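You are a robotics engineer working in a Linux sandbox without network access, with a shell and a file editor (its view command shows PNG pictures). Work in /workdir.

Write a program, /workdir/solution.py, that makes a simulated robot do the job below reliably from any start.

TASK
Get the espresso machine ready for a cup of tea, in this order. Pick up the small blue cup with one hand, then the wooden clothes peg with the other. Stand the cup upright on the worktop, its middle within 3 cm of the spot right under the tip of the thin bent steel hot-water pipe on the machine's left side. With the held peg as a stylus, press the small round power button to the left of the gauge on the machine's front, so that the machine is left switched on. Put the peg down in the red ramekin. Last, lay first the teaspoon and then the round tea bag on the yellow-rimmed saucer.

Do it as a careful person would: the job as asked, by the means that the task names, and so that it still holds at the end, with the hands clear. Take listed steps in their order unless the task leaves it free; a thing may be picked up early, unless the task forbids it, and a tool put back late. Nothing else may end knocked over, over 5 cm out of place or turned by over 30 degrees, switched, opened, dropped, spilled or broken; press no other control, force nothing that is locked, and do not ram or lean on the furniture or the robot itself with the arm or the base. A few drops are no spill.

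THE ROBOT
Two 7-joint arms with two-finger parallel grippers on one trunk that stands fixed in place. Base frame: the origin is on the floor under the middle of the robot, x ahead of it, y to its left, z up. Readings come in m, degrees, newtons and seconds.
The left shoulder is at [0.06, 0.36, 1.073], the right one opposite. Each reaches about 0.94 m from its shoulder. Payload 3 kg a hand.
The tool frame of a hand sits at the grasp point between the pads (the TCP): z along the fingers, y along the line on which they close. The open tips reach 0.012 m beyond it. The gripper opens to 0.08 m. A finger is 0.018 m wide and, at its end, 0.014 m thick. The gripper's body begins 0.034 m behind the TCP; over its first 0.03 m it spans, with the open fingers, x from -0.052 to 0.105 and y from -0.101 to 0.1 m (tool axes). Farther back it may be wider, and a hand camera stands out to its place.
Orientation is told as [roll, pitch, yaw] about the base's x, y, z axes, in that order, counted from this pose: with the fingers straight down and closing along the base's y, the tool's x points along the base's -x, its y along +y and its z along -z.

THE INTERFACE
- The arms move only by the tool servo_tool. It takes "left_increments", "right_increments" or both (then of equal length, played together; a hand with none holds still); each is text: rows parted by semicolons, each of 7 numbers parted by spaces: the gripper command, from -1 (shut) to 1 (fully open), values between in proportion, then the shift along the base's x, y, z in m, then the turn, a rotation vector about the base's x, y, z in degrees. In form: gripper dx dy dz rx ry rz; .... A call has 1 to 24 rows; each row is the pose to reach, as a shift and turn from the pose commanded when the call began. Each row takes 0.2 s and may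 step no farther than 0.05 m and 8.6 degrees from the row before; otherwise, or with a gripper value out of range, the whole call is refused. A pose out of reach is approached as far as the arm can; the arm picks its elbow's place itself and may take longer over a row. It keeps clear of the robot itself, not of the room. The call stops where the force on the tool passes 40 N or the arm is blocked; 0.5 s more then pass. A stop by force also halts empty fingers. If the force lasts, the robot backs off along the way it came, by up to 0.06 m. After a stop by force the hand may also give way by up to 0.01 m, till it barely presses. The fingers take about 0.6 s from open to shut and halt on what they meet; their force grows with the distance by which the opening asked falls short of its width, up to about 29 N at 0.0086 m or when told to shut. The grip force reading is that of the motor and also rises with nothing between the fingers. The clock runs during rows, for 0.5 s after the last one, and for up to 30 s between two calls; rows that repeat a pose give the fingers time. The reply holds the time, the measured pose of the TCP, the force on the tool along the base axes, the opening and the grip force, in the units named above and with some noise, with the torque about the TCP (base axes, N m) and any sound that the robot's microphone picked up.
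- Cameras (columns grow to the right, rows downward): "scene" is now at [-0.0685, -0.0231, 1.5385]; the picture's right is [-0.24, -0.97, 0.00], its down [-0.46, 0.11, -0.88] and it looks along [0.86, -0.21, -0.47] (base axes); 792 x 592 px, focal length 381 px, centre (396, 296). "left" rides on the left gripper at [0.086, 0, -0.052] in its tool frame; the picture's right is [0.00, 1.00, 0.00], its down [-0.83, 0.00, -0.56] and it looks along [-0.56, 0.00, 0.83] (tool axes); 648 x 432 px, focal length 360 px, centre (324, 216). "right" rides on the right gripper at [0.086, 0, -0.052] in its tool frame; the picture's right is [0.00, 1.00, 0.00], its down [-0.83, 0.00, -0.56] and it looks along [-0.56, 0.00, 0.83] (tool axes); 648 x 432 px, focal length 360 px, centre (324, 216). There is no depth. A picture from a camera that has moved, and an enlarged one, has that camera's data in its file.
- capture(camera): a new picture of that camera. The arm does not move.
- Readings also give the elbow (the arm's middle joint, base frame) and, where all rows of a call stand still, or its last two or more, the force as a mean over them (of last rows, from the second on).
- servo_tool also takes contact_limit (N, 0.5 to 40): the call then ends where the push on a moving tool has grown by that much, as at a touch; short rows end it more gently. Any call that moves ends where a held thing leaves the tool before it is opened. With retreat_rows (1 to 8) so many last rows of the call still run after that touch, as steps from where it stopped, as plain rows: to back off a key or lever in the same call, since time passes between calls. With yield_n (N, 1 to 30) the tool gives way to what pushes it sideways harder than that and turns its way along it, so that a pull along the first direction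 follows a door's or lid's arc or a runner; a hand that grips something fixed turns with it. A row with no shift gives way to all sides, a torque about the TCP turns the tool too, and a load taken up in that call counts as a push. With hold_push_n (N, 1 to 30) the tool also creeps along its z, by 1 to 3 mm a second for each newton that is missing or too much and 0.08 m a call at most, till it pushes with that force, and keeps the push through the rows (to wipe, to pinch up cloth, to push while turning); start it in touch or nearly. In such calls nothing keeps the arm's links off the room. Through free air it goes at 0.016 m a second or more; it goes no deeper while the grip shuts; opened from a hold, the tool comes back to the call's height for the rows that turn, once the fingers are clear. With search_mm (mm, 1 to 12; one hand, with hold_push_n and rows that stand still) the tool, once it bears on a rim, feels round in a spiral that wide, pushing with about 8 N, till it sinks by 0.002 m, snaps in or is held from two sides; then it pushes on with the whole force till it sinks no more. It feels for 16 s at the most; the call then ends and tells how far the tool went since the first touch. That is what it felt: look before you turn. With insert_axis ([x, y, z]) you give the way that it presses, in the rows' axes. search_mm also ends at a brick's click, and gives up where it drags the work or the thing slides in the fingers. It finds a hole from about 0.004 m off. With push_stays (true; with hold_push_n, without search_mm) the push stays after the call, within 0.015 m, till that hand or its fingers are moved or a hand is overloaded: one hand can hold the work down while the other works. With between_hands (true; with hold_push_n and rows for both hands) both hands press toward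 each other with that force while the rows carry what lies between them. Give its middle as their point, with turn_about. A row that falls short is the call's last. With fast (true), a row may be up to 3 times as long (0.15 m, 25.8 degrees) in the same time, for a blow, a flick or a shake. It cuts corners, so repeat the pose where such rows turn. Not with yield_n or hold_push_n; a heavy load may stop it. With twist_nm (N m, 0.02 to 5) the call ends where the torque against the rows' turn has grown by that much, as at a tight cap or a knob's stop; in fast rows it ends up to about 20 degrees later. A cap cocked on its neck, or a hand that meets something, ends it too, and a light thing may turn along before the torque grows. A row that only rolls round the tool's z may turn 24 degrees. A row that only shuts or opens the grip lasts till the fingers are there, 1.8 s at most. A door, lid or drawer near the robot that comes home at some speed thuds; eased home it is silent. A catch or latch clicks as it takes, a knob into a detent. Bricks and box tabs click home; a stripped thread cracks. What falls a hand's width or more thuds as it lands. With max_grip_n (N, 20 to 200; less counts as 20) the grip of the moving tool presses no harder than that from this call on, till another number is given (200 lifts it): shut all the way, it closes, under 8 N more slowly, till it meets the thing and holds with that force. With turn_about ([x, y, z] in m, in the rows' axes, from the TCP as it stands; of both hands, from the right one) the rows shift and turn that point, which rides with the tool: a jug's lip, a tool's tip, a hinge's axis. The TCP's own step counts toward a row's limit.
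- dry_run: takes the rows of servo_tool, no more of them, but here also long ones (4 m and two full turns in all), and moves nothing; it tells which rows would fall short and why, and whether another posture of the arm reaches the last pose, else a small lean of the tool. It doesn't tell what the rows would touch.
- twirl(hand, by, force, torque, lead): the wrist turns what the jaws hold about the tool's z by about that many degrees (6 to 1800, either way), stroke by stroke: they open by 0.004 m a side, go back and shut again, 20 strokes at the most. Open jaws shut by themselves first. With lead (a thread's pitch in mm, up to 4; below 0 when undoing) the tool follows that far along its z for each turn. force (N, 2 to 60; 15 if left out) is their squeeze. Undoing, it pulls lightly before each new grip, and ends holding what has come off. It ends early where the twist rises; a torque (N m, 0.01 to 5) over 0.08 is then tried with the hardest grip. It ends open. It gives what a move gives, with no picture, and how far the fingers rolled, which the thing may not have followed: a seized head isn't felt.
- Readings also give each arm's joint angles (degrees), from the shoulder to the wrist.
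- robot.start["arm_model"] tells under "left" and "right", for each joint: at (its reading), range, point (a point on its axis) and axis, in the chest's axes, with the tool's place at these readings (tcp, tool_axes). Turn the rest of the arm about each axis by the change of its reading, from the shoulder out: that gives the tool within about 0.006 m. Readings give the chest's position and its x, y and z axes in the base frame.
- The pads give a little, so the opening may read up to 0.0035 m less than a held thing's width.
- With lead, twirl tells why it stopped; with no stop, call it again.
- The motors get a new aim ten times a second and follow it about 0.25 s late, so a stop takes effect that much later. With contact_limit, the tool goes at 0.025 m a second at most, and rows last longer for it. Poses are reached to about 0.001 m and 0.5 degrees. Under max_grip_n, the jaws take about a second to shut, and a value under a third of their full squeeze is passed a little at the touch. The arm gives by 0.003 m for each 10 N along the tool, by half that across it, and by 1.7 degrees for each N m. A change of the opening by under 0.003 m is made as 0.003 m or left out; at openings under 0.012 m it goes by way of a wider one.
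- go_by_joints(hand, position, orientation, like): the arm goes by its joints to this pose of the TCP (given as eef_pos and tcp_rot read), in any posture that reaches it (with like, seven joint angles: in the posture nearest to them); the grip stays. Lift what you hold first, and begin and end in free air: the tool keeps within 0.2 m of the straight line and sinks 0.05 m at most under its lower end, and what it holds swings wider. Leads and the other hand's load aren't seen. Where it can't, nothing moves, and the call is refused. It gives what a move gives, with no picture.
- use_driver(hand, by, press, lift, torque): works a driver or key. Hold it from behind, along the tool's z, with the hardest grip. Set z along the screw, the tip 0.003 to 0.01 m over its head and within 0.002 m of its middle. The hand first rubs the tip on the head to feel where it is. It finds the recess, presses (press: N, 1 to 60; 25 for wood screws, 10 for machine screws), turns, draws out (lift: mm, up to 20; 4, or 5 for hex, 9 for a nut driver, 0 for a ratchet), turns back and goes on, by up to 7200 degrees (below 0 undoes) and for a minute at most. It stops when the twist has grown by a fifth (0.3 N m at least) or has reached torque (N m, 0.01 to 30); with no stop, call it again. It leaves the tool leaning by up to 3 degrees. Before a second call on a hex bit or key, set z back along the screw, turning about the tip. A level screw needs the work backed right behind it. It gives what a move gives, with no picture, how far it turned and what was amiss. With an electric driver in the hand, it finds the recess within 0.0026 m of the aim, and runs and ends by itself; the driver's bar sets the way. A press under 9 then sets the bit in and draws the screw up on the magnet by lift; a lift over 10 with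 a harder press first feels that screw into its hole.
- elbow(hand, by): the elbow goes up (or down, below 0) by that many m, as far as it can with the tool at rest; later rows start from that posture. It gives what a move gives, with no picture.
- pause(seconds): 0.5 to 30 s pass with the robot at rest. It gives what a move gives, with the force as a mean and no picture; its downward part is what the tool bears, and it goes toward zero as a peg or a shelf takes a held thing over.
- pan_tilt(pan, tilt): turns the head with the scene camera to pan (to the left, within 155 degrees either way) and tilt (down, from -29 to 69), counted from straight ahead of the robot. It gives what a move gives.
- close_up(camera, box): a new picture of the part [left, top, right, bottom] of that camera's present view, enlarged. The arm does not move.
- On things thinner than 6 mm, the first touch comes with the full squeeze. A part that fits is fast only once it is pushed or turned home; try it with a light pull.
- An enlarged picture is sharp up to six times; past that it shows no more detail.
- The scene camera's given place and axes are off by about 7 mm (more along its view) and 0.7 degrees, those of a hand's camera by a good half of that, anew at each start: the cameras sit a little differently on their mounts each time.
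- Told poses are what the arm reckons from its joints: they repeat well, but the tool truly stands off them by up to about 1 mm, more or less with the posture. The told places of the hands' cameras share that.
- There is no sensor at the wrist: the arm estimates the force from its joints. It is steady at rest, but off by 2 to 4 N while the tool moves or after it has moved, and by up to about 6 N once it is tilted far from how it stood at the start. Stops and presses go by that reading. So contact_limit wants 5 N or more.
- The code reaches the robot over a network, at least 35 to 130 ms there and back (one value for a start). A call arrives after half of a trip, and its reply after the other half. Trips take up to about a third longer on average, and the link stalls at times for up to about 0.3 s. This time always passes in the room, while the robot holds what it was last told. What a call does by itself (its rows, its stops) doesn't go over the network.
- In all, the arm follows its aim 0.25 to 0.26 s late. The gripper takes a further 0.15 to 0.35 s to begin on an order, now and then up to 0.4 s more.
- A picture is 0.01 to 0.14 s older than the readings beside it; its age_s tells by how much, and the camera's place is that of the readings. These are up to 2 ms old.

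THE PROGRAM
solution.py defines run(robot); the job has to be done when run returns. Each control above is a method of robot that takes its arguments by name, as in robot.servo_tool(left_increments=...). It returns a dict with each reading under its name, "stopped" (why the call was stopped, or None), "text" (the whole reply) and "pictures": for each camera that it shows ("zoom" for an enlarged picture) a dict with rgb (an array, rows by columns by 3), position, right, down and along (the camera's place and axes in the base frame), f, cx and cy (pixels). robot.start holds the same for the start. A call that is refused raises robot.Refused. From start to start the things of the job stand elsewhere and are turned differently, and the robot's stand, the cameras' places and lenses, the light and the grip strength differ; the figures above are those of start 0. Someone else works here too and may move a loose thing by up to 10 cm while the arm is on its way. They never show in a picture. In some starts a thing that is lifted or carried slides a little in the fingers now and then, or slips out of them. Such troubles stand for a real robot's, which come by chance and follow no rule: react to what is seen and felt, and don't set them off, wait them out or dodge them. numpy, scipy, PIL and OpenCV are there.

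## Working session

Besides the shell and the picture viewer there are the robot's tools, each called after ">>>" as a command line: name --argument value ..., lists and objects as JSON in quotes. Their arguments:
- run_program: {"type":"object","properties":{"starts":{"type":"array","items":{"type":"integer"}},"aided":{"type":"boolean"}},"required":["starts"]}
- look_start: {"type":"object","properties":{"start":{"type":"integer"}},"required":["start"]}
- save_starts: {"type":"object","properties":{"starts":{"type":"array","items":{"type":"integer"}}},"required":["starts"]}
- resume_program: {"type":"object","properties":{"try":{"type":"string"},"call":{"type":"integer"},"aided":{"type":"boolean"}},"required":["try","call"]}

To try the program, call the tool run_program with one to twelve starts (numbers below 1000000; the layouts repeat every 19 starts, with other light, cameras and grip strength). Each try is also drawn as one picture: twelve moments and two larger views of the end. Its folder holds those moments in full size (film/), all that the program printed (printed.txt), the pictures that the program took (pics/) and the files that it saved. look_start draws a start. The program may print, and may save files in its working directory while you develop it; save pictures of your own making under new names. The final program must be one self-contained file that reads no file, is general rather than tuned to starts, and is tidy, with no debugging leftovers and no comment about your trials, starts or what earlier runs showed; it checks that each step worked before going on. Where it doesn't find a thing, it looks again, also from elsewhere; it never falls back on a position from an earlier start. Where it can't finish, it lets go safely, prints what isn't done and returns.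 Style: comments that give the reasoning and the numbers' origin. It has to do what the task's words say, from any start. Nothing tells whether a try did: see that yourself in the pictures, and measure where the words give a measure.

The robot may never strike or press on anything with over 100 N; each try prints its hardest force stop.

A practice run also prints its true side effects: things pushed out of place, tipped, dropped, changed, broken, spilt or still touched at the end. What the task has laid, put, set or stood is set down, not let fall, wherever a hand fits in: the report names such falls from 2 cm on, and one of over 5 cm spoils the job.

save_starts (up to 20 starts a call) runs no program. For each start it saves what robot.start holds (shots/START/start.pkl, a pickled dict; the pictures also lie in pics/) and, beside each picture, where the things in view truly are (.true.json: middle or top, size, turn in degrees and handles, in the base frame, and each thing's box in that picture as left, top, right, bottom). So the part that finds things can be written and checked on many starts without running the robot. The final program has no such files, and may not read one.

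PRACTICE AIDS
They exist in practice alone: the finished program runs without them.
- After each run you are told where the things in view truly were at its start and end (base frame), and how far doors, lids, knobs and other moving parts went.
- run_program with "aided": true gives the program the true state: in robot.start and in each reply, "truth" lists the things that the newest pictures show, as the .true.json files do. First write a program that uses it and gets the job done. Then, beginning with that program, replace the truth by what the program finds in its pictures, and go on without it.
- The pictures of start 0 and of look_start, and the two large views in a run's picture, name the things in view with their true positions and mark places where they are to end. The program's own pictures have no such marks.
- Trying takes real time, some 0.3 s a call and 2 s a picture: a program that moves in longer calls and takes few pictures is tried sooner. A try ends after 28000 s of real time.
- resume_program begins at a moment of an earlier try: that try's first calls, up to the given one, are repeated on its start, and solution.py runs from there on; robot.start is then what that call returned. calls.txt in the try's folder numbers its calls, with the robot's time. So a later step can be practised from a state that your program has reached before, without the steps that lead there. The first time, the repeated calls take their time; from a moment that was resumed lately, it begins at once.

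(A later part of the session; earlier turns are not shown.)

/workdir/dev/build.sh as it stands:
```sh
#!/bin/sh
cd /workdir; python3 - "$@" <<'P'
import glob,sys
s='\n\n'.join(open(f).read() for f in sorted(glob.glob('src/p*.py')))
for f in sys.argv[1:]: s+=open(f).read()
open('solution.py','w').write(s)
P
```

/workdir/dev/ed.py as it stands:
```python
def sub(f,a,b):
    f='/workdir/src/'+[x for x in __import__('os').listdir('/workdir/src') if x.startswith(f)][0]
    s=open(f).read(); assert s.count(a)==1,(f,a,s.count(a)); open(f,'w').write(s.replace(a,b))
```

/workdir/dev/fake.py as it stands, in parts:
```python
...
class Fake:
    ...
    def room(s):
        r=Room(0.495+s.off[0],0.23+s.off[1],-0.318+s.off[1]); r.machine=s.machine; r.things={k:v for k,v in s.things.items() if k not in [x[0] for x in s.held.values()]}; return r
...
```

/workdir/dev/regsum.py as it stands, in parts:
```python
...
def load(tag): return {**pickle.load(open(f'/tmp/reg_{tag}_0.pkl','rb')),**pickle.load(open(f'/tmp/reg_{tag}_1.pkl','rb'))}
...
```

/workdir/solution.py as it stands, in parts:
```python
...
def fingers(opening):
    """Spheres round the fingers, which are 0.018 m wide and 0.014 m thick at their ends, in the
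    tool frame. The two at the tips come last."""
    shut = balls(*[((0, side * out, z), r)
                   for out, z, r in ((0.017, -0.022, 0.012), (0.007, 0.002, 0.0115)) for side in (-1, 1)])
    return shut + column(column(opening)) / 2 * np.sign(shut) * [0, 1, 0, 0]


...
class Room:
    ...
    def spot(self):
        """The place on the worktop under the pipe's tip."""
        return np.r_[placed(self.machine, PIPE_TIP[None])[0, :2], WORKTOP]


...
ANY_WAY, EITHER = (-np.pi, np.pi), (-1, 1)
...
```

```bash
cd /workdir && cat > dev/t57.py <<'E'
import glob,pickle,re,numpy as np,sys
for r in sorted(sum((glob.glob(f'/workdir/runs/{p}_*') for p in sys.argv[1:]),[])):
    T={}
    for f in sorted(glob.glob(r+'/snap*.pkl'))[-8:]: T.update(pickle.load(open(f,'rb'))['truth'])
    L=open(r+'/log.txt').read(); op=re.findall(r'took spoon ([\d.]+)',L)
    s,sa,b=[T.get(k) for k in ('teaspoon','saucer','tea bag')]
    d=lambda t:round(1000*np.hypot(*(np.array(t['centre'])-sa['centre'])[:2]))
    print(r[-7:],op,'tilt',s.get('tilt'),'r',d(s),d(b),end=' | ')
E
python3 dev/t57.py 011 012 013 021; echo; grep -h -A3 "'bring'" runs/021_*/log.txt | grep "glance ('saucer'" | awk '{printf "%s/%s ", $4,$5}'; echo; grep -h "resting" runs/021_*/log.txt | awk '{printf "%s ", $2=="tea"?"b"$4:substr($2,1,1)$3}'; echo; grep -c "'rests'" runs/021_*/log.txt | cut -d: -f2 | tr '\n' ' '
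```

```text
start39 ['0.0018'] tilt 6 r 19 29 | start45 ['0.0043'] tilt 14 r 23 31 | start46 ['0.0047'] tilt 6 r 23 29 | start47 ['0.0046'] tilt 6 r 24 32 | start49 ['0.0049'] tilt 14 r 19 28 | start50 ['0.005'] tilt 17 r 65 114 | start50 ['0.0052'] tilt 6 r 26 29 | start51 ['0.0024'] tilt 6 r 18 27 | start52 ['0.005', '0.0064'] tilt 176 r 29 29 | start53 ['0.0059', '0.0053'] tilt 8 r 25 34 | start55 ['0.0044'] tilt 6 r 28 28 | start56 ['0.0048'] tilt 6 r 28 23 | start57 ['0.0048'] tilt 6 r 23 31 | start58 ['0.0049'] tilt 9 r 23 29 | start59 ['0.0043'] tilt 7 r 28 30 | start60 ['0.0044'] tilt 6 r 27 27 | start61 ['0.005'] tilt 6 r 25 26 | start62 ['0.0049'] tilt 6 r 26 28 | start63 ['0.0046'] tilt 14 r 25 28 | start64 ['0.0047'] tilt 5 r 27 24 | start65 ['0.0046'] tilt 7 r 23 28 | start66 ['0.0057', '0.0051'] tilt 6 r 27 25 | start67 ['0.0046'] tilt 6 r 23 30 | start68 ['0.0021'] tilt 14 r 18 29 | start81 ['0.0046'] tilt 6 r 26 28 | start82 ['0.0047'] tilt 8 r 25 22 | start83 ['0.0019'] tilt 6 r 35 23 | start84 ['0.0055'] tilt 3 r 21 21 | start85 ['0.0051'] tilt 6 r 24 30 | start86 ['0.0043'] tilt 6 r 27 26 | start87 ['0.0023'] tilt 6 r 17 33 | start88 ['0.0052'] tilt 6 r 23 27 | start89 ['0.006'] tilt 8 r 42 23 | start90 ['0.005'] tilt 15 r 22 30 | 
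0.87/2mm 0.93/2mm 0.82/1mm 0.92/1mm 0.90/2mm 0.92/2mm 0.91/2mm 0.89/2mm 0.86/2mm 0.88/2mm 0.88/2mm 0.91/1mm 0.97/1mm 0.86/1mm 0.86/2mm 0.87/1mm 0.91/3mm 0.88/2mm 0.86/0mm 0.88/1mm 0.86/2mm 0.89/0mm 0.88/1mm 0.89/1mm 0.88/1mm 0.86/3mm 0.92/2mm 0.85/1mm 0.88/1mm 0.90/2mm 0.88/1mm 0.88/0mm 0.88/1mm 0.93/2mm 0.88/2mm 0.91/2mm 
p0.65 s0.74 b0.93 s0.73 p0.72 p0.71 s0.74 b0.85 s0.61 p0.77 p0.78 s0.65 b0.92 s0.6 p0.7 p0.79 s0.64 b0.92 s0.51 p0.78 p0.7 s0.78 b0.93 s0.51 p0.66 p0.7 s0.72 b0.9 s0.6 p0.71 p0.58 s0.53 b0.89 s0.56 p0.71 p0.0 p0.51 s0.9 b0.9 s0.61 p0.71 p0.0 p0.7 s0.57 b0.94 s0.6 p0.78 p0.57 s0.71 b0.93 s0.48 p0.73 
6 6 6 6 6 6 6 6 6 6 
```

```bash
cd /workdir && for r in runs/017_*; do awk -v r=$(basename $r) '/plan right take the spoon/{p=$0} /took spoon|missed the spoon/{sub(/.*spoon \[/,"",p); sub(/\].*/,"",p); split(p,a," "); if (a[1]>0.012) printf "%s/%s/%s->%s  ", substr(r,10), a[3],a[4], ($1=="took"?$3:"MISS")}' $r/log.txt; done; echo; grep -h "TRUE hold off spoon" runs/017_*/log.txt | awk '{$1=$2=$3=$4=$5=$6=""; print}' | sed 's/  */ /g' | tr '\n' ';' | cut -c1-1500
```

```text
2/0.001/-0.001->0.0268  2/0.02/-0.179->0.0272  2/-0.085/-0.112->0.0284  2/-0.089/0.007->0.0276  2/-0.09/-0.019->0.008  3/-0.235/0.197->0.0027  3/-0.141/0.098->0.027  3/0.078/0.002->0.0277  3/0.036/-0.301->MISS  4/-0.094/-0.418->MISS  4/0.124/-0.007->MISS  4/-0.068/-0.174->0.027  4/-0.04/0.018->0.0273  5/0.029/0.461->0.028  5/0.003/-0.006->0.0277  5/0.109/-0.003->0.027  5/-0.046/-0.019->0.0278  6/0.068/-0.02->0.0272  6/0.07/0.009->0.0276  6/-0.132/0.147->0.0048  6/0.022/0.006->0.0048  
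 [ 2.5 -7.6 0.9] 19 open 0.0272; [-2.4 -0.9 -5.2] 13 open 0.008; [ -5.1 -11.9 -6.6] 62 open 0.0027; [ 0.9 5.3 -2.5] 18 open 0.027; [ 6.2 -2.5 1.4] 95 open 0.0023; [-9.6 -0.7 0.8] 3 open 0.0064; [ 1.2 7.2 -1.3] 11 open 0.027; [ 0.3 -2.2 -5. ] 5 open 0.0273; [-2.8 3.5 -3.4] 6 open 0.0277; [-0.9 -0.8 -5.3] 7 open 0.027; [-4.8 1.2 -5.4] 7 open 0.0278; [ 0.4 0.2 -4. ] 6 open 0.0272; [ 3.2 -8.7 -3.4] 62 open 0.0048; [30.8 2.8 5.2] 42 open 0.0048;
```

```bash
cd /workdir && cat > /tmp/e9.py <<'E'
import sys; sys.path.insert(0,'/workdir/dev')
from ed import sub
sub('p6','(-0.24, 0.24), (-1, 1), EITHER, (0.0015, 0.004))','(-0.24, 0.24), (-0.7, 0.7), EITHER, (0.0015, 0.004))')
sub('p6','''    they go across the bowl, 0.043 by 0.027 m, which is too round to turn in them. A spoon that was
    gripped before may lie upside down, its neck flat on the ground: then the fingers go right
    down, to bowl and neck by turns."""''','''    they go across the bowl, 0.043 by 0.027 m, which is round enough to be taken as it lies. A spoon
    that was gripped before may lie upside down, its neck flat on the ground: then the fingers go
    right down, to bowl and neck by turns."""''')
sub('p4','''# The openings that tell that a thing is between the shut fingers. A spoon on its edge leaves 0.001 m.''',
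'''# The openings that tell that a thing is between the shut fingers. A spoon on its edge leaves 0.001 m,
# and one held by the bowl up to that bowl's length.''')
sub('p6','''    """With its handle, the cup's middle lies 0.02 m off its axis; halfway between the two goes on
    the spot. The cup may stay a little short of it where the hand needs the room, and it comes in low."""''',
'''    """With its handle, the cup's middle lies 0.02 m off its axis; halfway between the two goes on
    the spot. The cup comes in low, and may stay a little short where the hand needs the room."""''')
sub('p5','''    The first leg is to be done now, from the posture now; the others only have to be possible
    afterward. Returns a Plan, or None.''','''    The first leg is to be done now, from the posture now; the others have to be possible afterward,
    rather with little sweep of the arm. Returns a Plan, or None.''')
E
python3 /tmp/e9.py; sh dev/build.sh; awk 'length>120' solution.py; python3 -m pyflakes solution.py 2>/dev/null; grep -n "open(\|truth\|pickle\|time\." solution.py; wc -l solution.py; cp solution.py /tmp/final_v2.py; rm -rf /tmp/src_v6; cp -r src /tmp/src_v6
```

```text
21:# stand is not assumed: that is found anew each time.
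1344:    """The planner found no motion. It searches at random, so it may find one next time."""
1914 solution.py
```

>>> run_program --starts '[91,92,93,94,95,96,97,98,99,100,101,102]'

```text
start 91: the program ran to its end; ended at 221 s after 125 calls; force stops 0; side effects: none; picture: runs/022_start91/film.png
truly, at the start (base frame, m): espresso cup middle [0.684, 0.091, 0.949], turned 0.0 degrees; dolly peg middle [0.694, 0.229, 0.926], turned 122.0 degrees; hot water spout spot top [0.777, 0.166, 0.92], turned 0.0 degrees; espresso power button middle [0.824, 0.08, 1.203], slid to -0.0 (shut 0.0, open 0.003); ramekin middle [0.554, 0.174, 0.943], turned -112.0 degrees; teaspoon middle [0.749, -0.08, 0.927], turned -145.0 degrees; saucer middle [0.59, -0.13, 0.929], turned 0.0 degrees; tea bag middle [0.56, -0.02, 0.925]; fridge door middle [0.511, 0.674, 1.486], turned to 0.0 degrees (shut 0.0, open 100.0)
truly, at the end (base frame, m): espresso cup middle [0.778, 0.168, 0.949], turned 25.0 degrees; dolly peg middle [0.542, 0.165, 0.959], turned 125.0 degrees; hot water spout spot top [0.777, 0.166, 0.92], turned 0.0 degrees; espresso power button middle [0.824, 0.08, 1.203], slid to -0.0 (shut 0.0, open 0.003); ramekin middle [0.554, 0.173, 0.943], turned -113.0 degrees; teaspoon middle [0.607, -0.12, 0.941], turned 152.0 degrees; saucer middle [0.59, -0.13, 0.929], turned 0.0 degrees; tea bag middle [0.576, -0.155, 0.933]
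truly, parts that move: espresso power button slides from 0 (shut) to 3 (open) mm: -0 at the start, -0 to 2.4 on the way, -0 at the end; fridge door turns from 0 (shut) to 100 (open) degrees: 0 at the start, 0 to 0 on the way, 0 at the end; brew button slides from 0 (shut) to 3 (open) mm: -0 at the start, -0 to -0 on the way, -0 at the end; hot water dial turns from 0 (shut) to 90 (open) degrees: 0 at the start, 0 to 0 on the way, 0 at the end; group head clamp slides from 0 (shut) to 9 (open) mm: 0 at the start, 0 to 0 on the way, 0 at the end; kettle lid turns from 0 (shut) to 82 (open) degrees: -0 at the start, -0 to -0 on the way, -0 at the end; kettle switch turns from 0 (shut) to 14 (open) degrees: 0 at the start, 0 to 0 on the way, 0 at the end; cutlery top drawer slides from 0 (shut) to 420 (open) mm: 0 at the start, 0 to 0 on the way, 0 at the end
Setback: the fingers missed the peg.
All done.

start 92: the program ran to its end; ended at 166 s after 99 calls; force stops 0; side effects: none; picture: runs/022_start92/film.png
truly, at the start (base frame, m): espresso cup middle [0.727, -0.153, 0.949], turned 0.0 degrees; dolly peg middle [0.64, 0.119, 0.926], turned 44.0 degrees; hot water spout spot top [0.777, 0.066, 0.92], turned 0.0 degrees; espresso power button middle [0.824, -0.02, 1.203], slid to -0.0 (shut 0.0, open 0.003); ramekin middle [0.651, -0.042, 0.943], turned -33.0 degrees; teaspoon middle [0.766, -0.287, 0.927], turned 177.0 degrees; saucer middle [0.59, -0.23, 0.929], turned 0.0 degrees; tea bag middle [0.56, -0.12, 0.925]; fridge door middle [0.511, 0.574, 1.486], turned to 0.0 degrees (shut 0.0, open 100.0); hot water dial middle [0.841, 0.08, 1.203], turned to 0.0 degrees (shut 0.0, open 90.0)
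truly, at the end (base frame, m): espresso cup middle [0.777, 0.07, 0.949], turned 36.0 degrees; dolly peg middle [0.66, -0.056, 0.959], turned 29.0 degrees; ramekin middle [0.651, -0.042, 0.943], turned -33.0 degrees; teaspoon middle [0.603, -0.253, 0.94], turned 158.0 degrees; saucer middle [0.59, -0.23, 0.929], turned 0.0 degrees; tea bag middle [0.603, -0.208, 0.933]; fridge door middle [0.511, 0.574, 1.486], turned to 0.0 degrees (shut 0.0, open 100.0)
truly, parts that move: espresso power button slides from 0 (shut) to 3 (open) mm: -0 at the start, -0 to 2.2 on the way, -0 at the end; fridge door turns from 0 (shut) to 100 (open) degrees: 0 at the start, 0 to 0 on the way, 0 at the end; hot water dial turns from 0 (shut) to 90 (open) degrees: 0 at the start, 0 to 0 on the way, 0 at the end; group head clamp slides from 0 (shut) to 9 (open) mm: 0 at the start, 0 to 0 on the way, 0 at the end; kettle lid turns from 0 (shut) to 82 (open) degrees: -0 at the start, -0 to -0 on the way, -0 at the end; brew button slides from 0 (shut) to 3 (open) mm: -0 at the start, -0 to -0 on the way, -0 at the end; kettle switch turns from 0 (shut) to 14 (open) degrees: 0 at the start, 0 to 0 on the way, 0 at the end; far hob knob turns from 0 (shut) to 160 (open) degrees: 0 at the start, 0 to 0 on the way, 0 at the end
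All done.

start 93: the program ran to its end; ended at 232 s after 127 calls; force stops 0; side effects: none; picture: runs/022_start93/film.png
truly, at the start (base frame, m): espresso cup middle [0.75, -0.281, 0.949], turned 0.0 degrees; dolly peg middle [0.619, 0.164, 0.926], turned 34.0 degrees; hot water spout spot top [0.777, 0.066, 0.92], turned 0.0 degrees; espresso power button middle [0.824, -0.02, 1.203], slid to -0.0 (shut 0.0, open 0.003); ramekin middle [0.638, -0.08, 0.943], turned 144.0 degrees; teaspoon middle [0.759, -0.215, 0.927], turned -172.0 degrees; saucer middle [0.59, -0.23, 0.929], turned 0.0 degrees; tea bag middle [0.56, -0.12, 0.925]; hot water dial middle [0.841, 0.08, 1.203], turned to 0.0 degrees (shut 0.0, open 90.0)
truly, at the end (base frame, m): espresso cup middle [0.774, 0.071, 0.949], turned 57.0 degrees; dolly peg middle [0.648, -0.096, 0.96], turned 38.0 degrees; espresso power button middle [0.824, -0.02, 1.203], slid to -0.0 (shut 0.0, open 0.003); ramekin middle [0.638, -0.08, 0.943], turned 144.0 degrees; teaspoon middle [0.579, -0.253, 0.94], turned 37.0 degrees; saucer middle [0.59, -0.23, 0.929], turned 0.0 degrees; tea bag middle [0.566, -0.209, 0.933]; fridge door middle [0.511, 0.574, 1.486], turned to 0.0 degrees (shut 0.0, open 100.0)
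truly, parts that move: espresso power button slides from 0 (shut) to 3 (open) mm: -0 at the start, -0 to 2.1 on the way, -0 at the end; hot water dial turns from 0 (shut) to 90 (open) degrees: 0 at the start, 0 to 0 on the way, 0 at the end; fridge door turns from 0 (shut) to 100 (open) degrees: 0 at the start, 0 to 0 on the way, 0 at the end; group head clamp slides from 0 (shut) to 9 (open) mm: 0 at the start, 0 to 0 on the way, 0 at the end; kettle lid turns from 0 (shut) to 82 (open) degrees: -0 at the start, -0 to -0 on the way, -0 at the end; brew button slides from 0 (shut) to 3 (open) mm: -0 at the start, -0 to -0 on the way, -0 at the end; kettle switch turns from 0 (shut) to 14 (open) degrees: 0 at the start, 0 to 0 on the way, 0 at the end; far hob knob turns from 0 (shut) to 160 (open) degrees: 0 at the start, 0 to 0 on the way, 0 at the end
Setback: the fingers missed the spoon.
All done.

start 94: the program ran to its end; ended at 222 s after 123 calls; force stops 0; side effects: none; picture: runs/022_start94/film.png
truly, at the start (base frame, m): espresso cup middle [0.708, -0.129, 0.949], turned 0.0 degrees; dolly peg middle [0.636, 0.111, 0.926], turned -157.0 degrees; hot water spout spot top [0.827, 0.016, 0.92], turned 0.0 degrees; espresso power button middle [0.874, -0.07, 1.203], slid to -0.0 (shut 0.0, open 0.003); ramekin middle [0.585, -0.018, 0.943], turned 20.0 degrees; teaspoon middle [0.788, -0.274, 0.927], turned 98.0 degrees; saucer middle [0.606, -0.299, 0.929], turned -174.0 degrees; tea bag middle [0.61, -0.17, 0.925]; fridge door middle [0.561, 0.524, 1.486], turned to 0.0 degrees (shut 0.0, open 100.0)
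truly, at the end (base frame, m): espresso cup middle [0.829, 0.02, 0.949], turned 24.0 degrees; dolly peg middle [0.598, -0.02, 0.959], turned -90.0 degrees; ramekin middle [0.585, -0.018, 0.943], turned 19.0 degrees; teaspoon middle [0.583, -0.308, 0.94], turned 54.0 degrees; saucer middle [0.606, -0.299, 0.929], turned -174.0 degrees; tea bag middle [0.619, -0.318, 0.933]; fridge door middle [0.561, 0.524, 1.486], turned to 0.0 degrees (shut 0.0, open 100.0)
truly, parts that move: espresso power button slides from 0 (shut) to 3 (open) mm: -0 at the start, -0 to 3 on the way, -0 at the end; fridge door turns from 0 (shut) to 100 (open) degrees: 0 at the start, 0 to 0 on the way, 0 at the end; hot water dial turns from 0 (shut) to 90 (open) degrees: 0 at the start, 0 to 0 on the way, 0 at the end; group head clamp slides from 0 (shut) to 9 (open) mm: 0 at the start, 0 to 0 on the way, 0 at the end; kettle lid turns from 0 (shut) to 82 (open) degrees: -0 at the start, -0 to -0 on the way, -0 at the end; brew button slides from 0 (shut) to 3 (open) mm: -0 at the start, -0 to -0 on the way, -0 at the end; kettle switch turns from 0 (shut) to 14 (open) degrees: 0 at the start, 0 to 0 on the way, 0 at the end; far hob knob turns from 0 (shut) to 160 (open) degrees: 0 at the start, 0 to 0 on the way, 0 at the end
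Setback: the fingers missed the spoon.
All done.

start 95: the program ran to its end; ended at 267 s after 147 calls; force stops 0; side effects: saucer was pushed out of place; picture: runs/022_start95/film.png
truly, at the start (base frame, m): espresso cup middle [0.646, -0.104, 0.949], turned 0.0 degrees; dolly peg middle [0.619, 0.163, 0.926], turned 130.0 degrees; hot water spout spot top [0.777, 0.066, 0.92], turned 0.0 degrees; espresso power button middle [0.824, -0.02, 1.203], slid to -0.0 (shut 0.0, open 0.003); ramekin middle [0.646, 0.009, 0.943], turned -2.0 degrees; teaspoon middle [0.725, -0.223, 0.927], turned 96.0 degrees; saucer middle [0.59, -0.23, 0.929], turned 0.0 degrees; tea bag middle [0.56, -0.12, 0.925]; fridge door middle [0.511, 0.574, 1.486], turned to 0.0 degrees (shut 0.0, open 100.0)
truly, at the end (base frame, m): espresso cup middle [0.776, 0.068, 0.949], turned -4.0 degrees; dolly peg middle [0.636, -0.002, 0.959], turned 148.0 degrees; hot water spout spot top [0.777, 0.066, 0.92], turned 0.0 degrees; ramekin middle [0.646, 0.009, 0.943], turned -2.0 degrees; teaspoon middle [0.528, -0.193, 0.941], turned -11.0 degrees; saucer middle [0.511, -0.195, 0.929], turned 25.0 degrees; tea bag middle [0.56, -0.12, 0.925]; fridge door middle [0.511, 0.574, 1.486], turned to 0.0 degrees (shut 0.0, open 100.0)
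truly, parts that move: espresso power button slides from 0 (shut) to 3 (open) mm: -0 at the start, -0 to 3 on the way, -0 at the end; fridge door turns from 0 (shut) to 100 (open) degrees: 0 at the start, 0 to 0 on the way, 0 at the end; brew button slides from 0 (shut) to 3 (open) mm: -0 at the start, -0 to -0 on the way, -0 at the end; hot water dial turns from 0 (shut) to 90 (open) degrees: 0 at the start, 0 to 0 on the way, 0 at the end; group head clamp slides from 0 (shut) to 9 (open) mm: 0 at the start, 0 to 0 on the way, 0 at the end; kettle lid turns from 0 (shut) to 82 (open) degrees: -0 at the start, -0 to -0 on the way, -0 at the end; kettle switch turns from 0 (shut) to 14 (open) degrees: 0 at the start, 0 to 0 on the way, 0 at the end; cutlery top drawer slides from 0 (shut) to 420 (open) mm: 0 at the start, 0 to 0 on the way, 0 at the end
Setback: the spoon slipped out of the fingers.
Setback: the saucer is not where it was.
Setback: the tea bag is not where it was.
Setback: the tea bag is not where it was.
Setback: the tea bag is not where it was.
Setback: the tea bag is not where it was.
Setback: the tea bag is not where it was.
Setback: the tea bag is not where it was.
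Setback: the tea bag is not where it was.
Setback: the tea bag is not where it was.
Not done: lay the tea bag on the saucer.

start 96: the program ran to its end; ended at 189 s after 109 calls; force stops 0; side effects: none; picture: runs/022_start96/film.png
truly, at the start (base frame, m): espresso cup middle [0.699, -0.11, 0.949], turned 0.0 degrees; dolly peg middle [0.6, 0.149, 0.926], turned 0.0 degrees; hot water spout spot top [0.777, 0.066, 0.92], turned 0.0 degrees; espresso power button middle [0.824, -0.02, 1.203], slid to -0.0 (shut 0.0, open 0.003); ramekin middle [0.57, 0.02, 0.943], turned 0.0 degrees; teaspoon middle [0.72, -0.24, 0.927], turned 0.0 degrees; saucer middle [0.59, -0.23, 0.929], turned 0.0 degrees; tea bag middle [0.56, -0.12, 0.925]; brew button middle [0.895, -0.075, 1.203], slid to -0.0 (shut 0.0, open 0.003); hot water dial middle [0.841, 0.08, 1.203], turned to 0.0 degrees (shut 0.0, open 90.0)
truly, at the end (base frame, m): espresso cup middle [0.781, 0.07, 0.949], turned 11.0 degrees; dolly peg middle [0.575, 0.003, 0.96], turned 21.0 degrees; hot water spout spot top [0.777, 0.066, 0.92], turned 0.0 degrees; espresso power button middle [0.824, -0.02, 1.203], slid to -0.0 (shut 0.0, open 0.003); ramekin middle [0.57, 0.02, 0.943], turned 0.0 degrees; teaspoon middle [0.605, -0.238, 0.94], turned 146.0 degrees; saucer middle [0.59, -0.23, 0.929], turned 0.0 degrees; tea bag middle [0.574, -0.258, 0.933]; fridge door middle [0.511, 0.574, 1.486], turned to 0.0 degrees (shut 0.0, open 100.0)
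truly, parts that move: espresso power button slides from 0 (shut) to 3 (open) mm: -0 at the start, -0 to 2.8 on the way, -0 at the end; brew button slides from 0 (shut) to 3 (open) mm: -0 at the start, -0 to -0 on the way, -0 at the end; hot water dial turns from 0 (shut) to 90 (open) degrees: 0 at the start, 0 to 0 on the way, 0 at the end; fridge door turns from 0 (shut) to 100 (open) degrees: 0 at the start, 0 to 0 on the way, 0 at the end; group head clamp slides from 0 (shut) to 9 (open) mm: 0 at the start, 0 to 0 on the way, 0 at the end; kettle lid turns from 0 (shut) to 82 (open) degrees: -0 at the start, -0 to -0 on the way, -0 at the end; kettle switch turns from 0 (shut) to 14 (open) degrees: 0 at the start, 0 to 0 on the way, 0 at the end; cutlery top drawer slides from 0 (shut) to 420 (open) mm: 0 at the start, 0 to 0 on the way, 0 at the end
All done.

start 97: the program ran to its end; ended at 225 s after 121 calls; force stops 0; side effects: none; picture: runs/022_start97/film.png
truly, at the start (base frame, m): espresso cup middle [0.684, 0.041, 0.949], turned 0.0 degrees; dolly peg middle [0.713, 0.214, 0.926], turned -157.0 degrees; hot water spout spot top [0.777, 0.116, 0.92], turned 0.0 degrees; espresso power button middle [0.824, 0.03, 1.203], slid to -0.0 (shut 0.0, open 0.003); ramekin middle [0.527, 0.203, 0.943], turned -85.0 degrees; teaspoon middle [0.748, -0.168, 0.927], turned 26.0 degrees; saucer middle [0.59, -0.18, 0.929], turned 0.0 degrees; tea bag middle [0.56, -0.07, 0.925]; fridge door middle [0.511, 0.624, 1.486], turned to 0.0 degrees (shut 0.0, open 100.0)
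truly, at the end (base frame, m): espresso cup middle [0.784, 0.122, 0.949], turned 32.0 degrees; dolly peg middle [0.519, 0.191, 0.959], turned 148.0 degrees; hot water spout spot top [0.777, 0.116, 0.92], turned 0.0 degrees; ramekin middle [0.527, 0.203, 0.943], turned -85.0 degrees; teaspoon middle [0.565, -0.171, 0.94], turned 22.0 degrees; saucer middle [0.59, -0.18, 0.929], turned 0.0 degrees; tea bag middle [0.595, -0.206, 0.933]
truly, parts that move: espresso power button slides from 0 (shut) to 3 (open) mm: -0 at the start, -0 to 1.6 on the way, -0 at the end; fridge door turns from 0 (shut) to 100 (open) degrees: 0 at the start, 0 to 0 on the way, 0 at the end; brew button slides from 0 (shut) to 3 (open) mm: -0 at the start, -0 to -0 on the way, -0 at the end; hot water dial turns from 0 (shut) to 90 (open) degrees: 0 at the start, 0 to 0 on the way, 0 at the end; group head clamp slides from 0 (shut) to 9 (open) mm: 0 at the start, 0 to 0 on the way, 0 at the end; kettle lid turns from 0 (shut) to 82 (open) degrees: -0 at the start, -0 to -0 on the way, -0 at the end; kettle switch turns from 0 (shut) to 14 (open) degrees: 0 at the start, 0 to 0 on the way, 0 at the end; cutlery top drawer slides from 0 (shut) to 420 (open) mm: 0 at the start, 0 to 0 on the way, 0 at the end
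Setback: the spoon slipped out of the fingers.
All done.

start 98: the program ran to its end; ended at 214 s after 114 calls; force stops 0; side effects: none; picture: runs/022_start98/film.png
truly, at the start (base frame, m): espresso cup middle [0.739, 0.068, 0.949], turned 0.0 degrees; dolly peg middle [0.748, 0.182, 0.926], turned 32.0 degrees; hot water spout spot top [0.827, 0.116, 0.92], turned 0.0 degrees; espresso power button middle [0.874, 0.03, 1.203], slid to -0.0 (shut 0.0, open 0.003); ramekin middle [0.581, 0.162, 0.943], turned 104.0 degrees; teaspoon middle [0.826, -0.178, 0.927], turned -126.0 degrees; saucer middle [0.64, -0.18, 0.929], turned 0.0 degrees; tea bag middle [0.61, -0.07, 0.925]; fridge door middle [0.561, 0.624, 1.486], turned to 0.0 degrees (shut 0.0, open 100.0)
truly, at the end (base frame, m): espresso cup middle [0.825, 0.119, 0.949], turned 20.0 degrees; dolly peg middle [0.57, 0.152, 0.958], turned -58.0 degrees; hot water spout spot top [0.827, 0.116, 0.92], turned 0.0 degrees; espresso power button middle [0.874, 0.03, 1.203], slid to -0.0 (shut 0.0, open 0.003); ramekin middle [0.581, 0.162, 0.943], turned 104.0 degrees; teaspoon middle [0.651, -0.201, 0.94], turned 160.0 degrees; saucer middle [0.64, -0.18, 0.929], turned 0.0 degrees; tea bag middle [0.656, -0.156, 0.933]
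truly, parts that move: espresso power button slides from 0 (shut) to 3 (open) mm: -0 at the start, -0 to 3 on the way, -0 at the end; fridge door turns from 0 (shut) to 100 (open) degrees: 0 at the start, 0 to 0 on the way, 0 at the end; hot water dial turns from 0 (shut) to 90 (open) degrees: 0 at the start, 0 to 0 on the way, 0 at the end; group head clamp slides from 0 (shut) to 9 (open) mm: 0 at the start, 0 to 0 on the way, 0 at the end; kettle lid turns from 0 (shut) to 82 (open) degrees: -0 at the start, -0 to -0 on the way, -0 at the end; brew button slides from 0 (shut) to 3 (open) mm: -0 at the start, -0 to -0 on the way, -0 at the end; cutlery top drawer slides from 0 (shut) to 420 (open) mm: 0 at the start, 0 to 0 on the way, 0 at the end; kettle switch turns from 0 (shut) to 14 (open) degrees: 0 at the start, 0 to 0 on the way, 0 at the end
Setback: the spoon slipped out of the fingers.
All done.

start 99: the program ran to its end; ended at 188 s after 113 calls; force stops 0; side effects: none; picture: runs/022_start99/film.png
truly, at the start (base frame, m): espresso cup middle [0.783, -0.16, 0.949], turned 0.0 degrees; dolly peg middle [0.764, 0.065, 0.926], turned -148.0 degrees; hot water spout spot top [0.877, 0.016, 0.92], turned 0.0 degrees; ramekin middle [0.669, -0.067, 0.943], turned 105.0 degrees; teaspoon middle [0.867, -0.269, 0.927], turned 158.0 degrees; saucer middle [0.69, -0.28, 0.929], turned 0.0 degrees; tea bag middle [0.66, -0.17, 0.925]
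truly, at the end (base frame, m): espresso cup middle [0.88, 0.012, 0.949], turned 10.0 degrees; dolly peg middle [0.665, -0.084, 0.96], turned 153.0 degrees; hot water spout spot top [0.877, 0.016, 0.92], turned 0.0 degrees; ramekin middle [0.669, -0.067, 0.943], turned 105.0 degrees; teaspoon middle [0.665, -0.283, 0.94], turned 44.0 degrees; saucer middle [0.69, -0.28, 0.929], turned 0.0 degrees; tea bag middle [0.707, -0.298, 0.933]
truly, parts that move: hot water dial turns from 0 (shut) to 90 (open) degrees: 0 at the start, 0 to 0 on the way, 0 at the end; group head clamp slides from 0 (shut) to 9 (open) mm: 0 at the start, 0 to 0 on the way, 0 at the end; kettle lid turns from 0 (shut) to 82 (open) degrees: -0 at the start, -0 to -0 on the way, -0 at the end; espresso power button slides from 0 (shut) to 3 (open) mm: -0 at the start, -0 to 2.9 on the way, -0 at the end; brew button slides from 0 (shut) to 3 (open) mm: -0 at the start, -0 to -0 on the way, -0 at the end; kettle switch turns from 0 (shut) to 14 (open) degrees: 0 at the start, 0 to 0 on the way, 0 at the end; cutlery top drawer slides from 0 (shut) to 420 (open) mm: 0 at the start, 0 to 0 on the way, 0 at the end; fridge door turns from 0 (shut) to 100 (open) degrees: 0 at the start, 0 to 0 on the way, 0 at the end
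All done.

start 100: the program ran to its end; ended at 176 s after 104 calls; force stops 0; side effects: none; picture: runs/022_start100/film.png
truly, at the start (base frame, m): espresso cup middle [0.868, -0.159, 0.949], turned 0.0 degrees; dolly peg middle [0.778, 0.085, 0.926], turned -3.0 degrees; hot water spout spot top [0.877, 0.066, 0.92], turned 0.0 degrees; espresso power button middle [0.924, -0.02, 1.203], slid to -0.0 (shut 0.0, open 0.003); ramekin middle [0.678, -0.015, 0.943], turned 164.0 degrees; teaspoon middle [0.864, -0.224, 0.927], turned 175.0 degrees; saucer middle [0.69, -0.23, 0.929], turned 0.0 degrees; tea bag middle [0.66, -0.12, 0.925]
truly, at the end (base frame, m): espresso cup middle [0.88, 0.065, 0.949], turned 9.0 degrees; dolly peg middle [0.676, -0.035, 0.96], turned 4.0 degrees; hot water spout spot top [0.877, 0.066, 0.92], turned 0.0 degrees; ramekin middle [0.678, -0.016, 0.943], turned 163.0 degrees; teaspoon middle [0.662, -0.234, 0.94], turned 43.0 degrees; saucer middle [0.69, -0.23, 0.929], turned 0.0 degrees; tea bag middle [0.704, -0.25, 0.933]
truly, parts that move: espresso power button slides from 0 (shut) to 3 (open) mm: -0 at the start, -0 to 3 on the way, -0 at the end; hot water dial turns from 0 (shut) to 90 (open) degrees: 0 at the start, 0 to 0 on the way, 0 at the end; group head clamp slides from 0 (shut) to 9 (open) mm: 0 at the start, 0 to 0 on the way, 0 at the end; kettle lid turns from 0 (shut) to 82 (open) degrees: -0 at the start, -0 to -0 on the way, -0 at the end; brew button slides from 0 (shut) to 3 (open) mm: -0 at the start, -0 to -0 on the way, -0 at the end; kettle switch turns from 0 (shut) to 14 (open) degrees: 0 at the start, 0 to 0 on the way, 0 at the end; cutlery top drawer slides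 from 0 (shut) to 420 (open) mm: 0 at the start, 0 to 0 on the way, 0 at the end; mug cupboard door turns from 0 (shut) to 100 (open) degrees: 0 at the start, 0 to 0 on the way, 0 at the end
All done.

start 101: the program ran to its end; ended at 189 s after 110 calls; force stops 0; side effects: none; picture: runs/022_start101/film.png
truly, at the start (base frame, m): espresso cup middle [0.774, -0.124, 0.949], turned 0.0 degrees; dolly peg middle [0.718, 0.137, 0.926], turned 143.0 degrees; hot water spout spot top [0.827, 0.116, 0.92], turned 0.0 degrees; ramekin middle [0.608, 0.044, 0.943], turned 79.0 degrees; teaspoon middle [0.799, -0.21, 0.927], turned -15.0 degrees; saucer middle [0.64, -0.18, 0.929], turned 0.0 degrees; tea bag middle [0.61, -0.07, 0.925]; fridge door middle [0.561, 0.624, 1.486], turned to 0.0 degrees (shut 0.0, open 100.0)
truly, at the end (base frame, m): espresso cup middle [0.827, 0.123, 0.949], turned 50.0 degrees; dolly peg middle [0.622, 0.041, 0.959], turned -104.0 degrees; hot water spout spot top [0.827, 0.116, 0.92], turned 0.0 degrees; ramekin middle [0.608, 0.044, 0.943], turned 79.0 degrees; teaspoon middle [0.667, -0.179, 0.94], turned 147.0 degrees; saucer middle [0.64, -0.18, 0.929], turned 0.0 degrees; tea bag middle [0.629, -0.205, 0.933]
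truly, parts that move: fridge door turns from 0 (shut) to 100 (open) degrees: 0 at the start, 0 to 0 on the way, 0 at the end; hot water dial turns from 0 (shut) to 90 (open) degrees: 0 at the start, 0 to 0 on the way, 0 at the end; group head clamp slides from 0 (shut) to 9 (open) mm: 0 at the start, 0 to 0 on the way, 0 at the end; kettle lid turns from 0 (shut) to 82 (open) degrees: -0 at the start, -0 to -0 on the way, -0 at the end; espresso power button slides from 0 (shut) to 3 (open) mm: -0 at the start, -0 to 2.1 on the way, -0 at the end; brew button slides from 0 (shut) to 3 (open) mm: -0 at the start, -0 to -0 on the way, -0 at the end; kettle switch turns from 0 (shut) to 14 (open) degrees: 0 at the start, 0 to 0 on the way, 0 at the end; cutlery top drawer slides from 0 (shut) to 420 (open) mm: 0 at the start, 0 to 0 on the way, 0 at the end
All done.

start 102: the program ran to its end; ended at 183 s after 108 calls; force stops 0; side effects: none; picture: runs/022_start102/film.png
truly, at the start (base frame, m): espresso cup middle [0.679, -0.106, 0.949], turned 0.0 degrees; dolly peg middle [0.656, 0.101, 0.926], turned 30.0 degrees; hot water spout spot top [0.777, 0.066, 0.92], turned 0.0 degrees; ramekin middle [0.527, 0.104, 0.943], turned -107.0 degrees; teaspoon middle [0.773, -0.248, 0.927], turned 78.0 degrees; saucer middle [0.59, -0.23, 0.929], turned 0.0 degrees; tea bag middle [0.56, -0.12, 0.925]; fridge door middle [0.511, 0.574, 1.486], turned to 0.0 degrees (shut 0.0, open 100.0)
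truly, at the end (base frame, m): espresso cup middle [0.775, 0.073, 0.949], turned 35.0 degrees; dolly peg middle [0.514, 0.096, 0.958], turned -65.0 degrees; hot water spout spot top [0.777, 0.066, 0.92], turned 0.0 degrees; ramekin middle [0.527, 0.104, 0.943], turned -107.0 degrees; teaspoon middle [0.607, -0.234, 0.94], turned 163.0 degrees; saucer middle [0.59, -0.23, 0.929], turned 0.0 degrees; tea bag middle [0.582, -0.26, 0.933]; fridge door middle [0.511, 0.574, 1.486], turned to 0.0 degrees (shut 0.0, open 100.0)
truly, parts that move: fridge door turns from 0 (shut) to 100 (open) degrees: 0 at the start, 0 to 0 on the way, 0 at the end; hot water dial turns from 0 (shut) to 90 (open) degrees: 0 at the start, 0 to 0 on the way, 0 at the end; group head clamp slides from 0 (shut) to 9 (open) mm: 0 at the start, 0 to 0 on the way, 0 at the end; kettle lid turns from 0 (shut) to 82 (open) degrees: -0 at the start, -0 to -0 on the way, -0 at the end; espresso power button slides from 0 (shut) to 3 (open) mm: -0 at the start, -0 to 2.4 on the way, -0 at the end; brew button slides from 0 (shut) to 3 (open) mm: -0 at the start, -0 to -0 on the way, -0 at the end; kettle switch turns from 0 (shut) to 14 (open) degrees: 0 at the start, 0 to 0 on the way, 0 at the end; cutlery top drawer slides from 0 (shut) to 420 (open) mm: 0 at the start, 0 to 0 on the way, 0 at the end
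All done.
```

```bash
cd /workdir; ls runs | tail -15; ls runs/022_start95; cat runs/022_start95/printed.txt; cmp solution.py /tmp/final_v2.py && echo same
```

```text
021_start88
021_start89
021_start90
022_start100
022_start101
022_start102
022_start91
022_start92
022_start93
022_start94
022_start95
022_start96
022_start97
022_start98
022_start99
calls.txt
film
film.png
pics
printed.txt
solution.py
Setback: the spoon slipped out of the fingers.
Setback: the saucer is not where it was.
Setback: the tea bag is not where it was.
Setback: the tea bag is not where it was.
Setback: the tea bag is not where it was.
Setback: the tea bag is not where it was.
Setback: the tea bag is not where it was.
Setback: the tea bag is not where it was.
Setback: the tea bag is not where it was.
Setback: the tea bag is not where it was.
Not done: lay the tea bag on the saucer.
same
```

View /workdir/runs/022_start95/film.png

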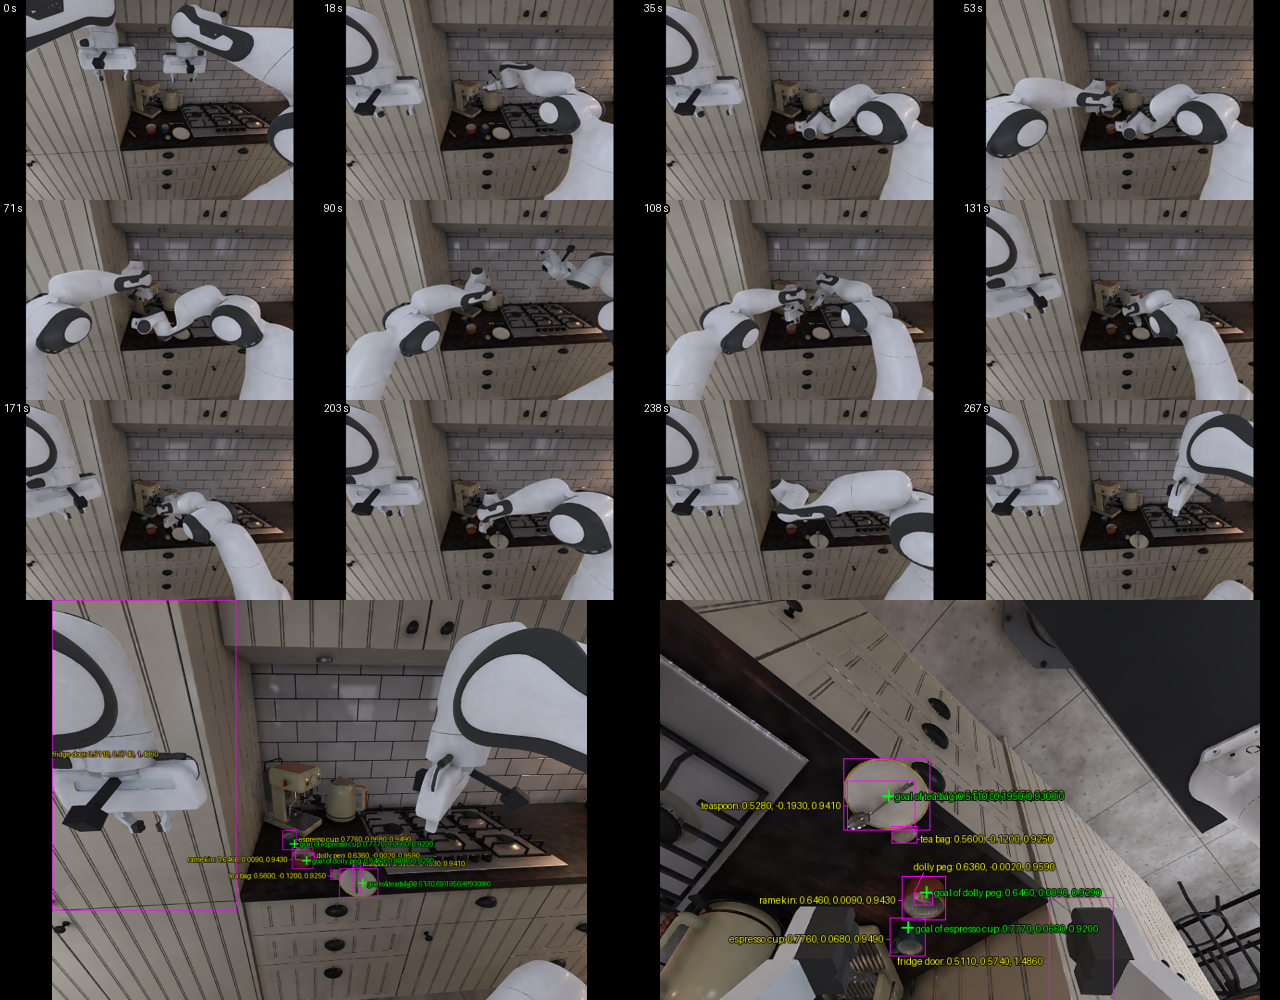

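```bash
cd /workdir; wc -l runs/022_start95/calls.txt; cut -c1-170 runs/022_start95/calls.txt | tail -110; ls runs/022_start95/pics | grep png | tr '\n' ' '
```

```text
146 runs/022_start95/calls.txt
37 69.0 s capture
38 71.4 s go_by_joints
39 73.9 s go_by_joints
40 76.8 s go_by_joints
41 78.7 s go_by_joints
42 81.1 s go_by_joints
43 84.1 s go_by_joints
44 89.6 s servo_tool
45 92.0 s go_by_joints
46 92.0 s capture
47 93.2 s servo_tool
48 95.0 s servo_tool
49 95.8 s servo_tool
50 96.9 s servo_tool
51 97.7 s servo_tool
52 98.6 s servo_tool
53 99.8 s servo_tool
54 99.9 s capture
55 102.6 s go_by_joints
56 105.7 s go_by_joints
57 108.3 s go_by_joints
58 108.4 s capture
59 109.7 s servo_tool
60 112.8 s servo_tool
61 114.6 s servo_tool
62 116.0 s servo_tool
63 118.6 s go_by_joints
64 120.3 s go_by_joints
65 120.4 s capture
66 124.0 s go_by_joints
67 126.0 s servo_tool
68 126.1 s capture
69 127.1 s servo_tool
70 129.9 s servo_tool
71 131.5 s servo_tool
72 133.3 s servo_tool
73 134.3 s servo_tool
74 136.3 s go_by_joints
75 138.1 s servo_tool
76 139.6 s servo_tool
77 141.6 s go_by_joints
78 141.7 s capture
79 161.6 s servo_tool
80 163.6 s go_by_joints
81 163.7 s capture
82 164.7 s servo_tool
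83 167.5 s servo_tool
84 169.1 s servo_tool
85 170.9 s servo_tool
86 171.9 s servo_tool
87 172.9 s servo_tool
88 174.8 s go_by_joints
89 176.1 s go_by_joints
90 176.3 s capture
91 179.4 s go_by_joints
92 181.8 s go_by_joints
93 182.9 s go_by_joints
94 183.0 s capture
95 185.1 s go_by_joints
96 185.2 s capture
97 186.3 s servo_tool
98 188.6 s servo_tool
99 190.4 s servo_tool
100 191.6 s servo_tool
101 191.7 s capture
102 195.3 s servo_tool
103 197.6 s go_by_joints
104 199.3 s go_by_joints
105 201.1 s go_by_joints
106 203.3 s go_by_joints
107 203.4 s capture
108 206.0 s go_by_joints
109 206.1 s capture
110 209.6 s servo_tool
111 211.4 s go_by_joints
112 211.5 s capture
113 214.0 s go_by_joints
114 214.1 s capture
115 217.5 s go_by_joints
116 217.7 s capture
117 220.1 s go_by_joints
118 220.2 s capture
119 223.9 s go_by_joints
120 225.3 s servo_tool
121 225.4 s capture
122 228.0 s go_by_joints
123 231.0 s go_by_joints
124 231.1 s capture
125 235.5 s go_by_joints
126 235.6 s capture
127 238.3 s go_by_joints
128 238.4 s capture
129 242.4 s go_by_joints
130 242.5 s capture
131 245.2 s go_by_joints
132 245.3 s capture
133 249.0 s go_by_joints
134 250.4 s servo_tool
135 250.5 s capture
136 250.8 s capture
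137 253.2 s go_by_joints
138 253.3 s capture
139 255.7 s go_by_joints
140 255.8 s capture
141 258.7 s go_by_joints
142 258.8 s capture
143 261.8 s servo_tool
144 263.8 s go_by_joints
145 263.9 s capture
146 266.5 s go_by_joints
000_left.png 000_right.png 000_scene.png 005_right.png 009_right.png 015_right.png 027_left.png 048_right.png 062_right.png 071_right.png 077_right.png 085_right.png 089_right.png 101_right.png 105_right.png 115_right.png 120_left.png 122_right.png 128_right.png 135_right.png 137_right.png 140_right.png 143_right.png 145_right.png 147_right.png 151_right.png 154_right.png 156_right.png 159_right.png 161_right.png 163_right.png 166_right.png 167_right.png 170_right.png 172_right.png 174_right.png 177_right.png 
```

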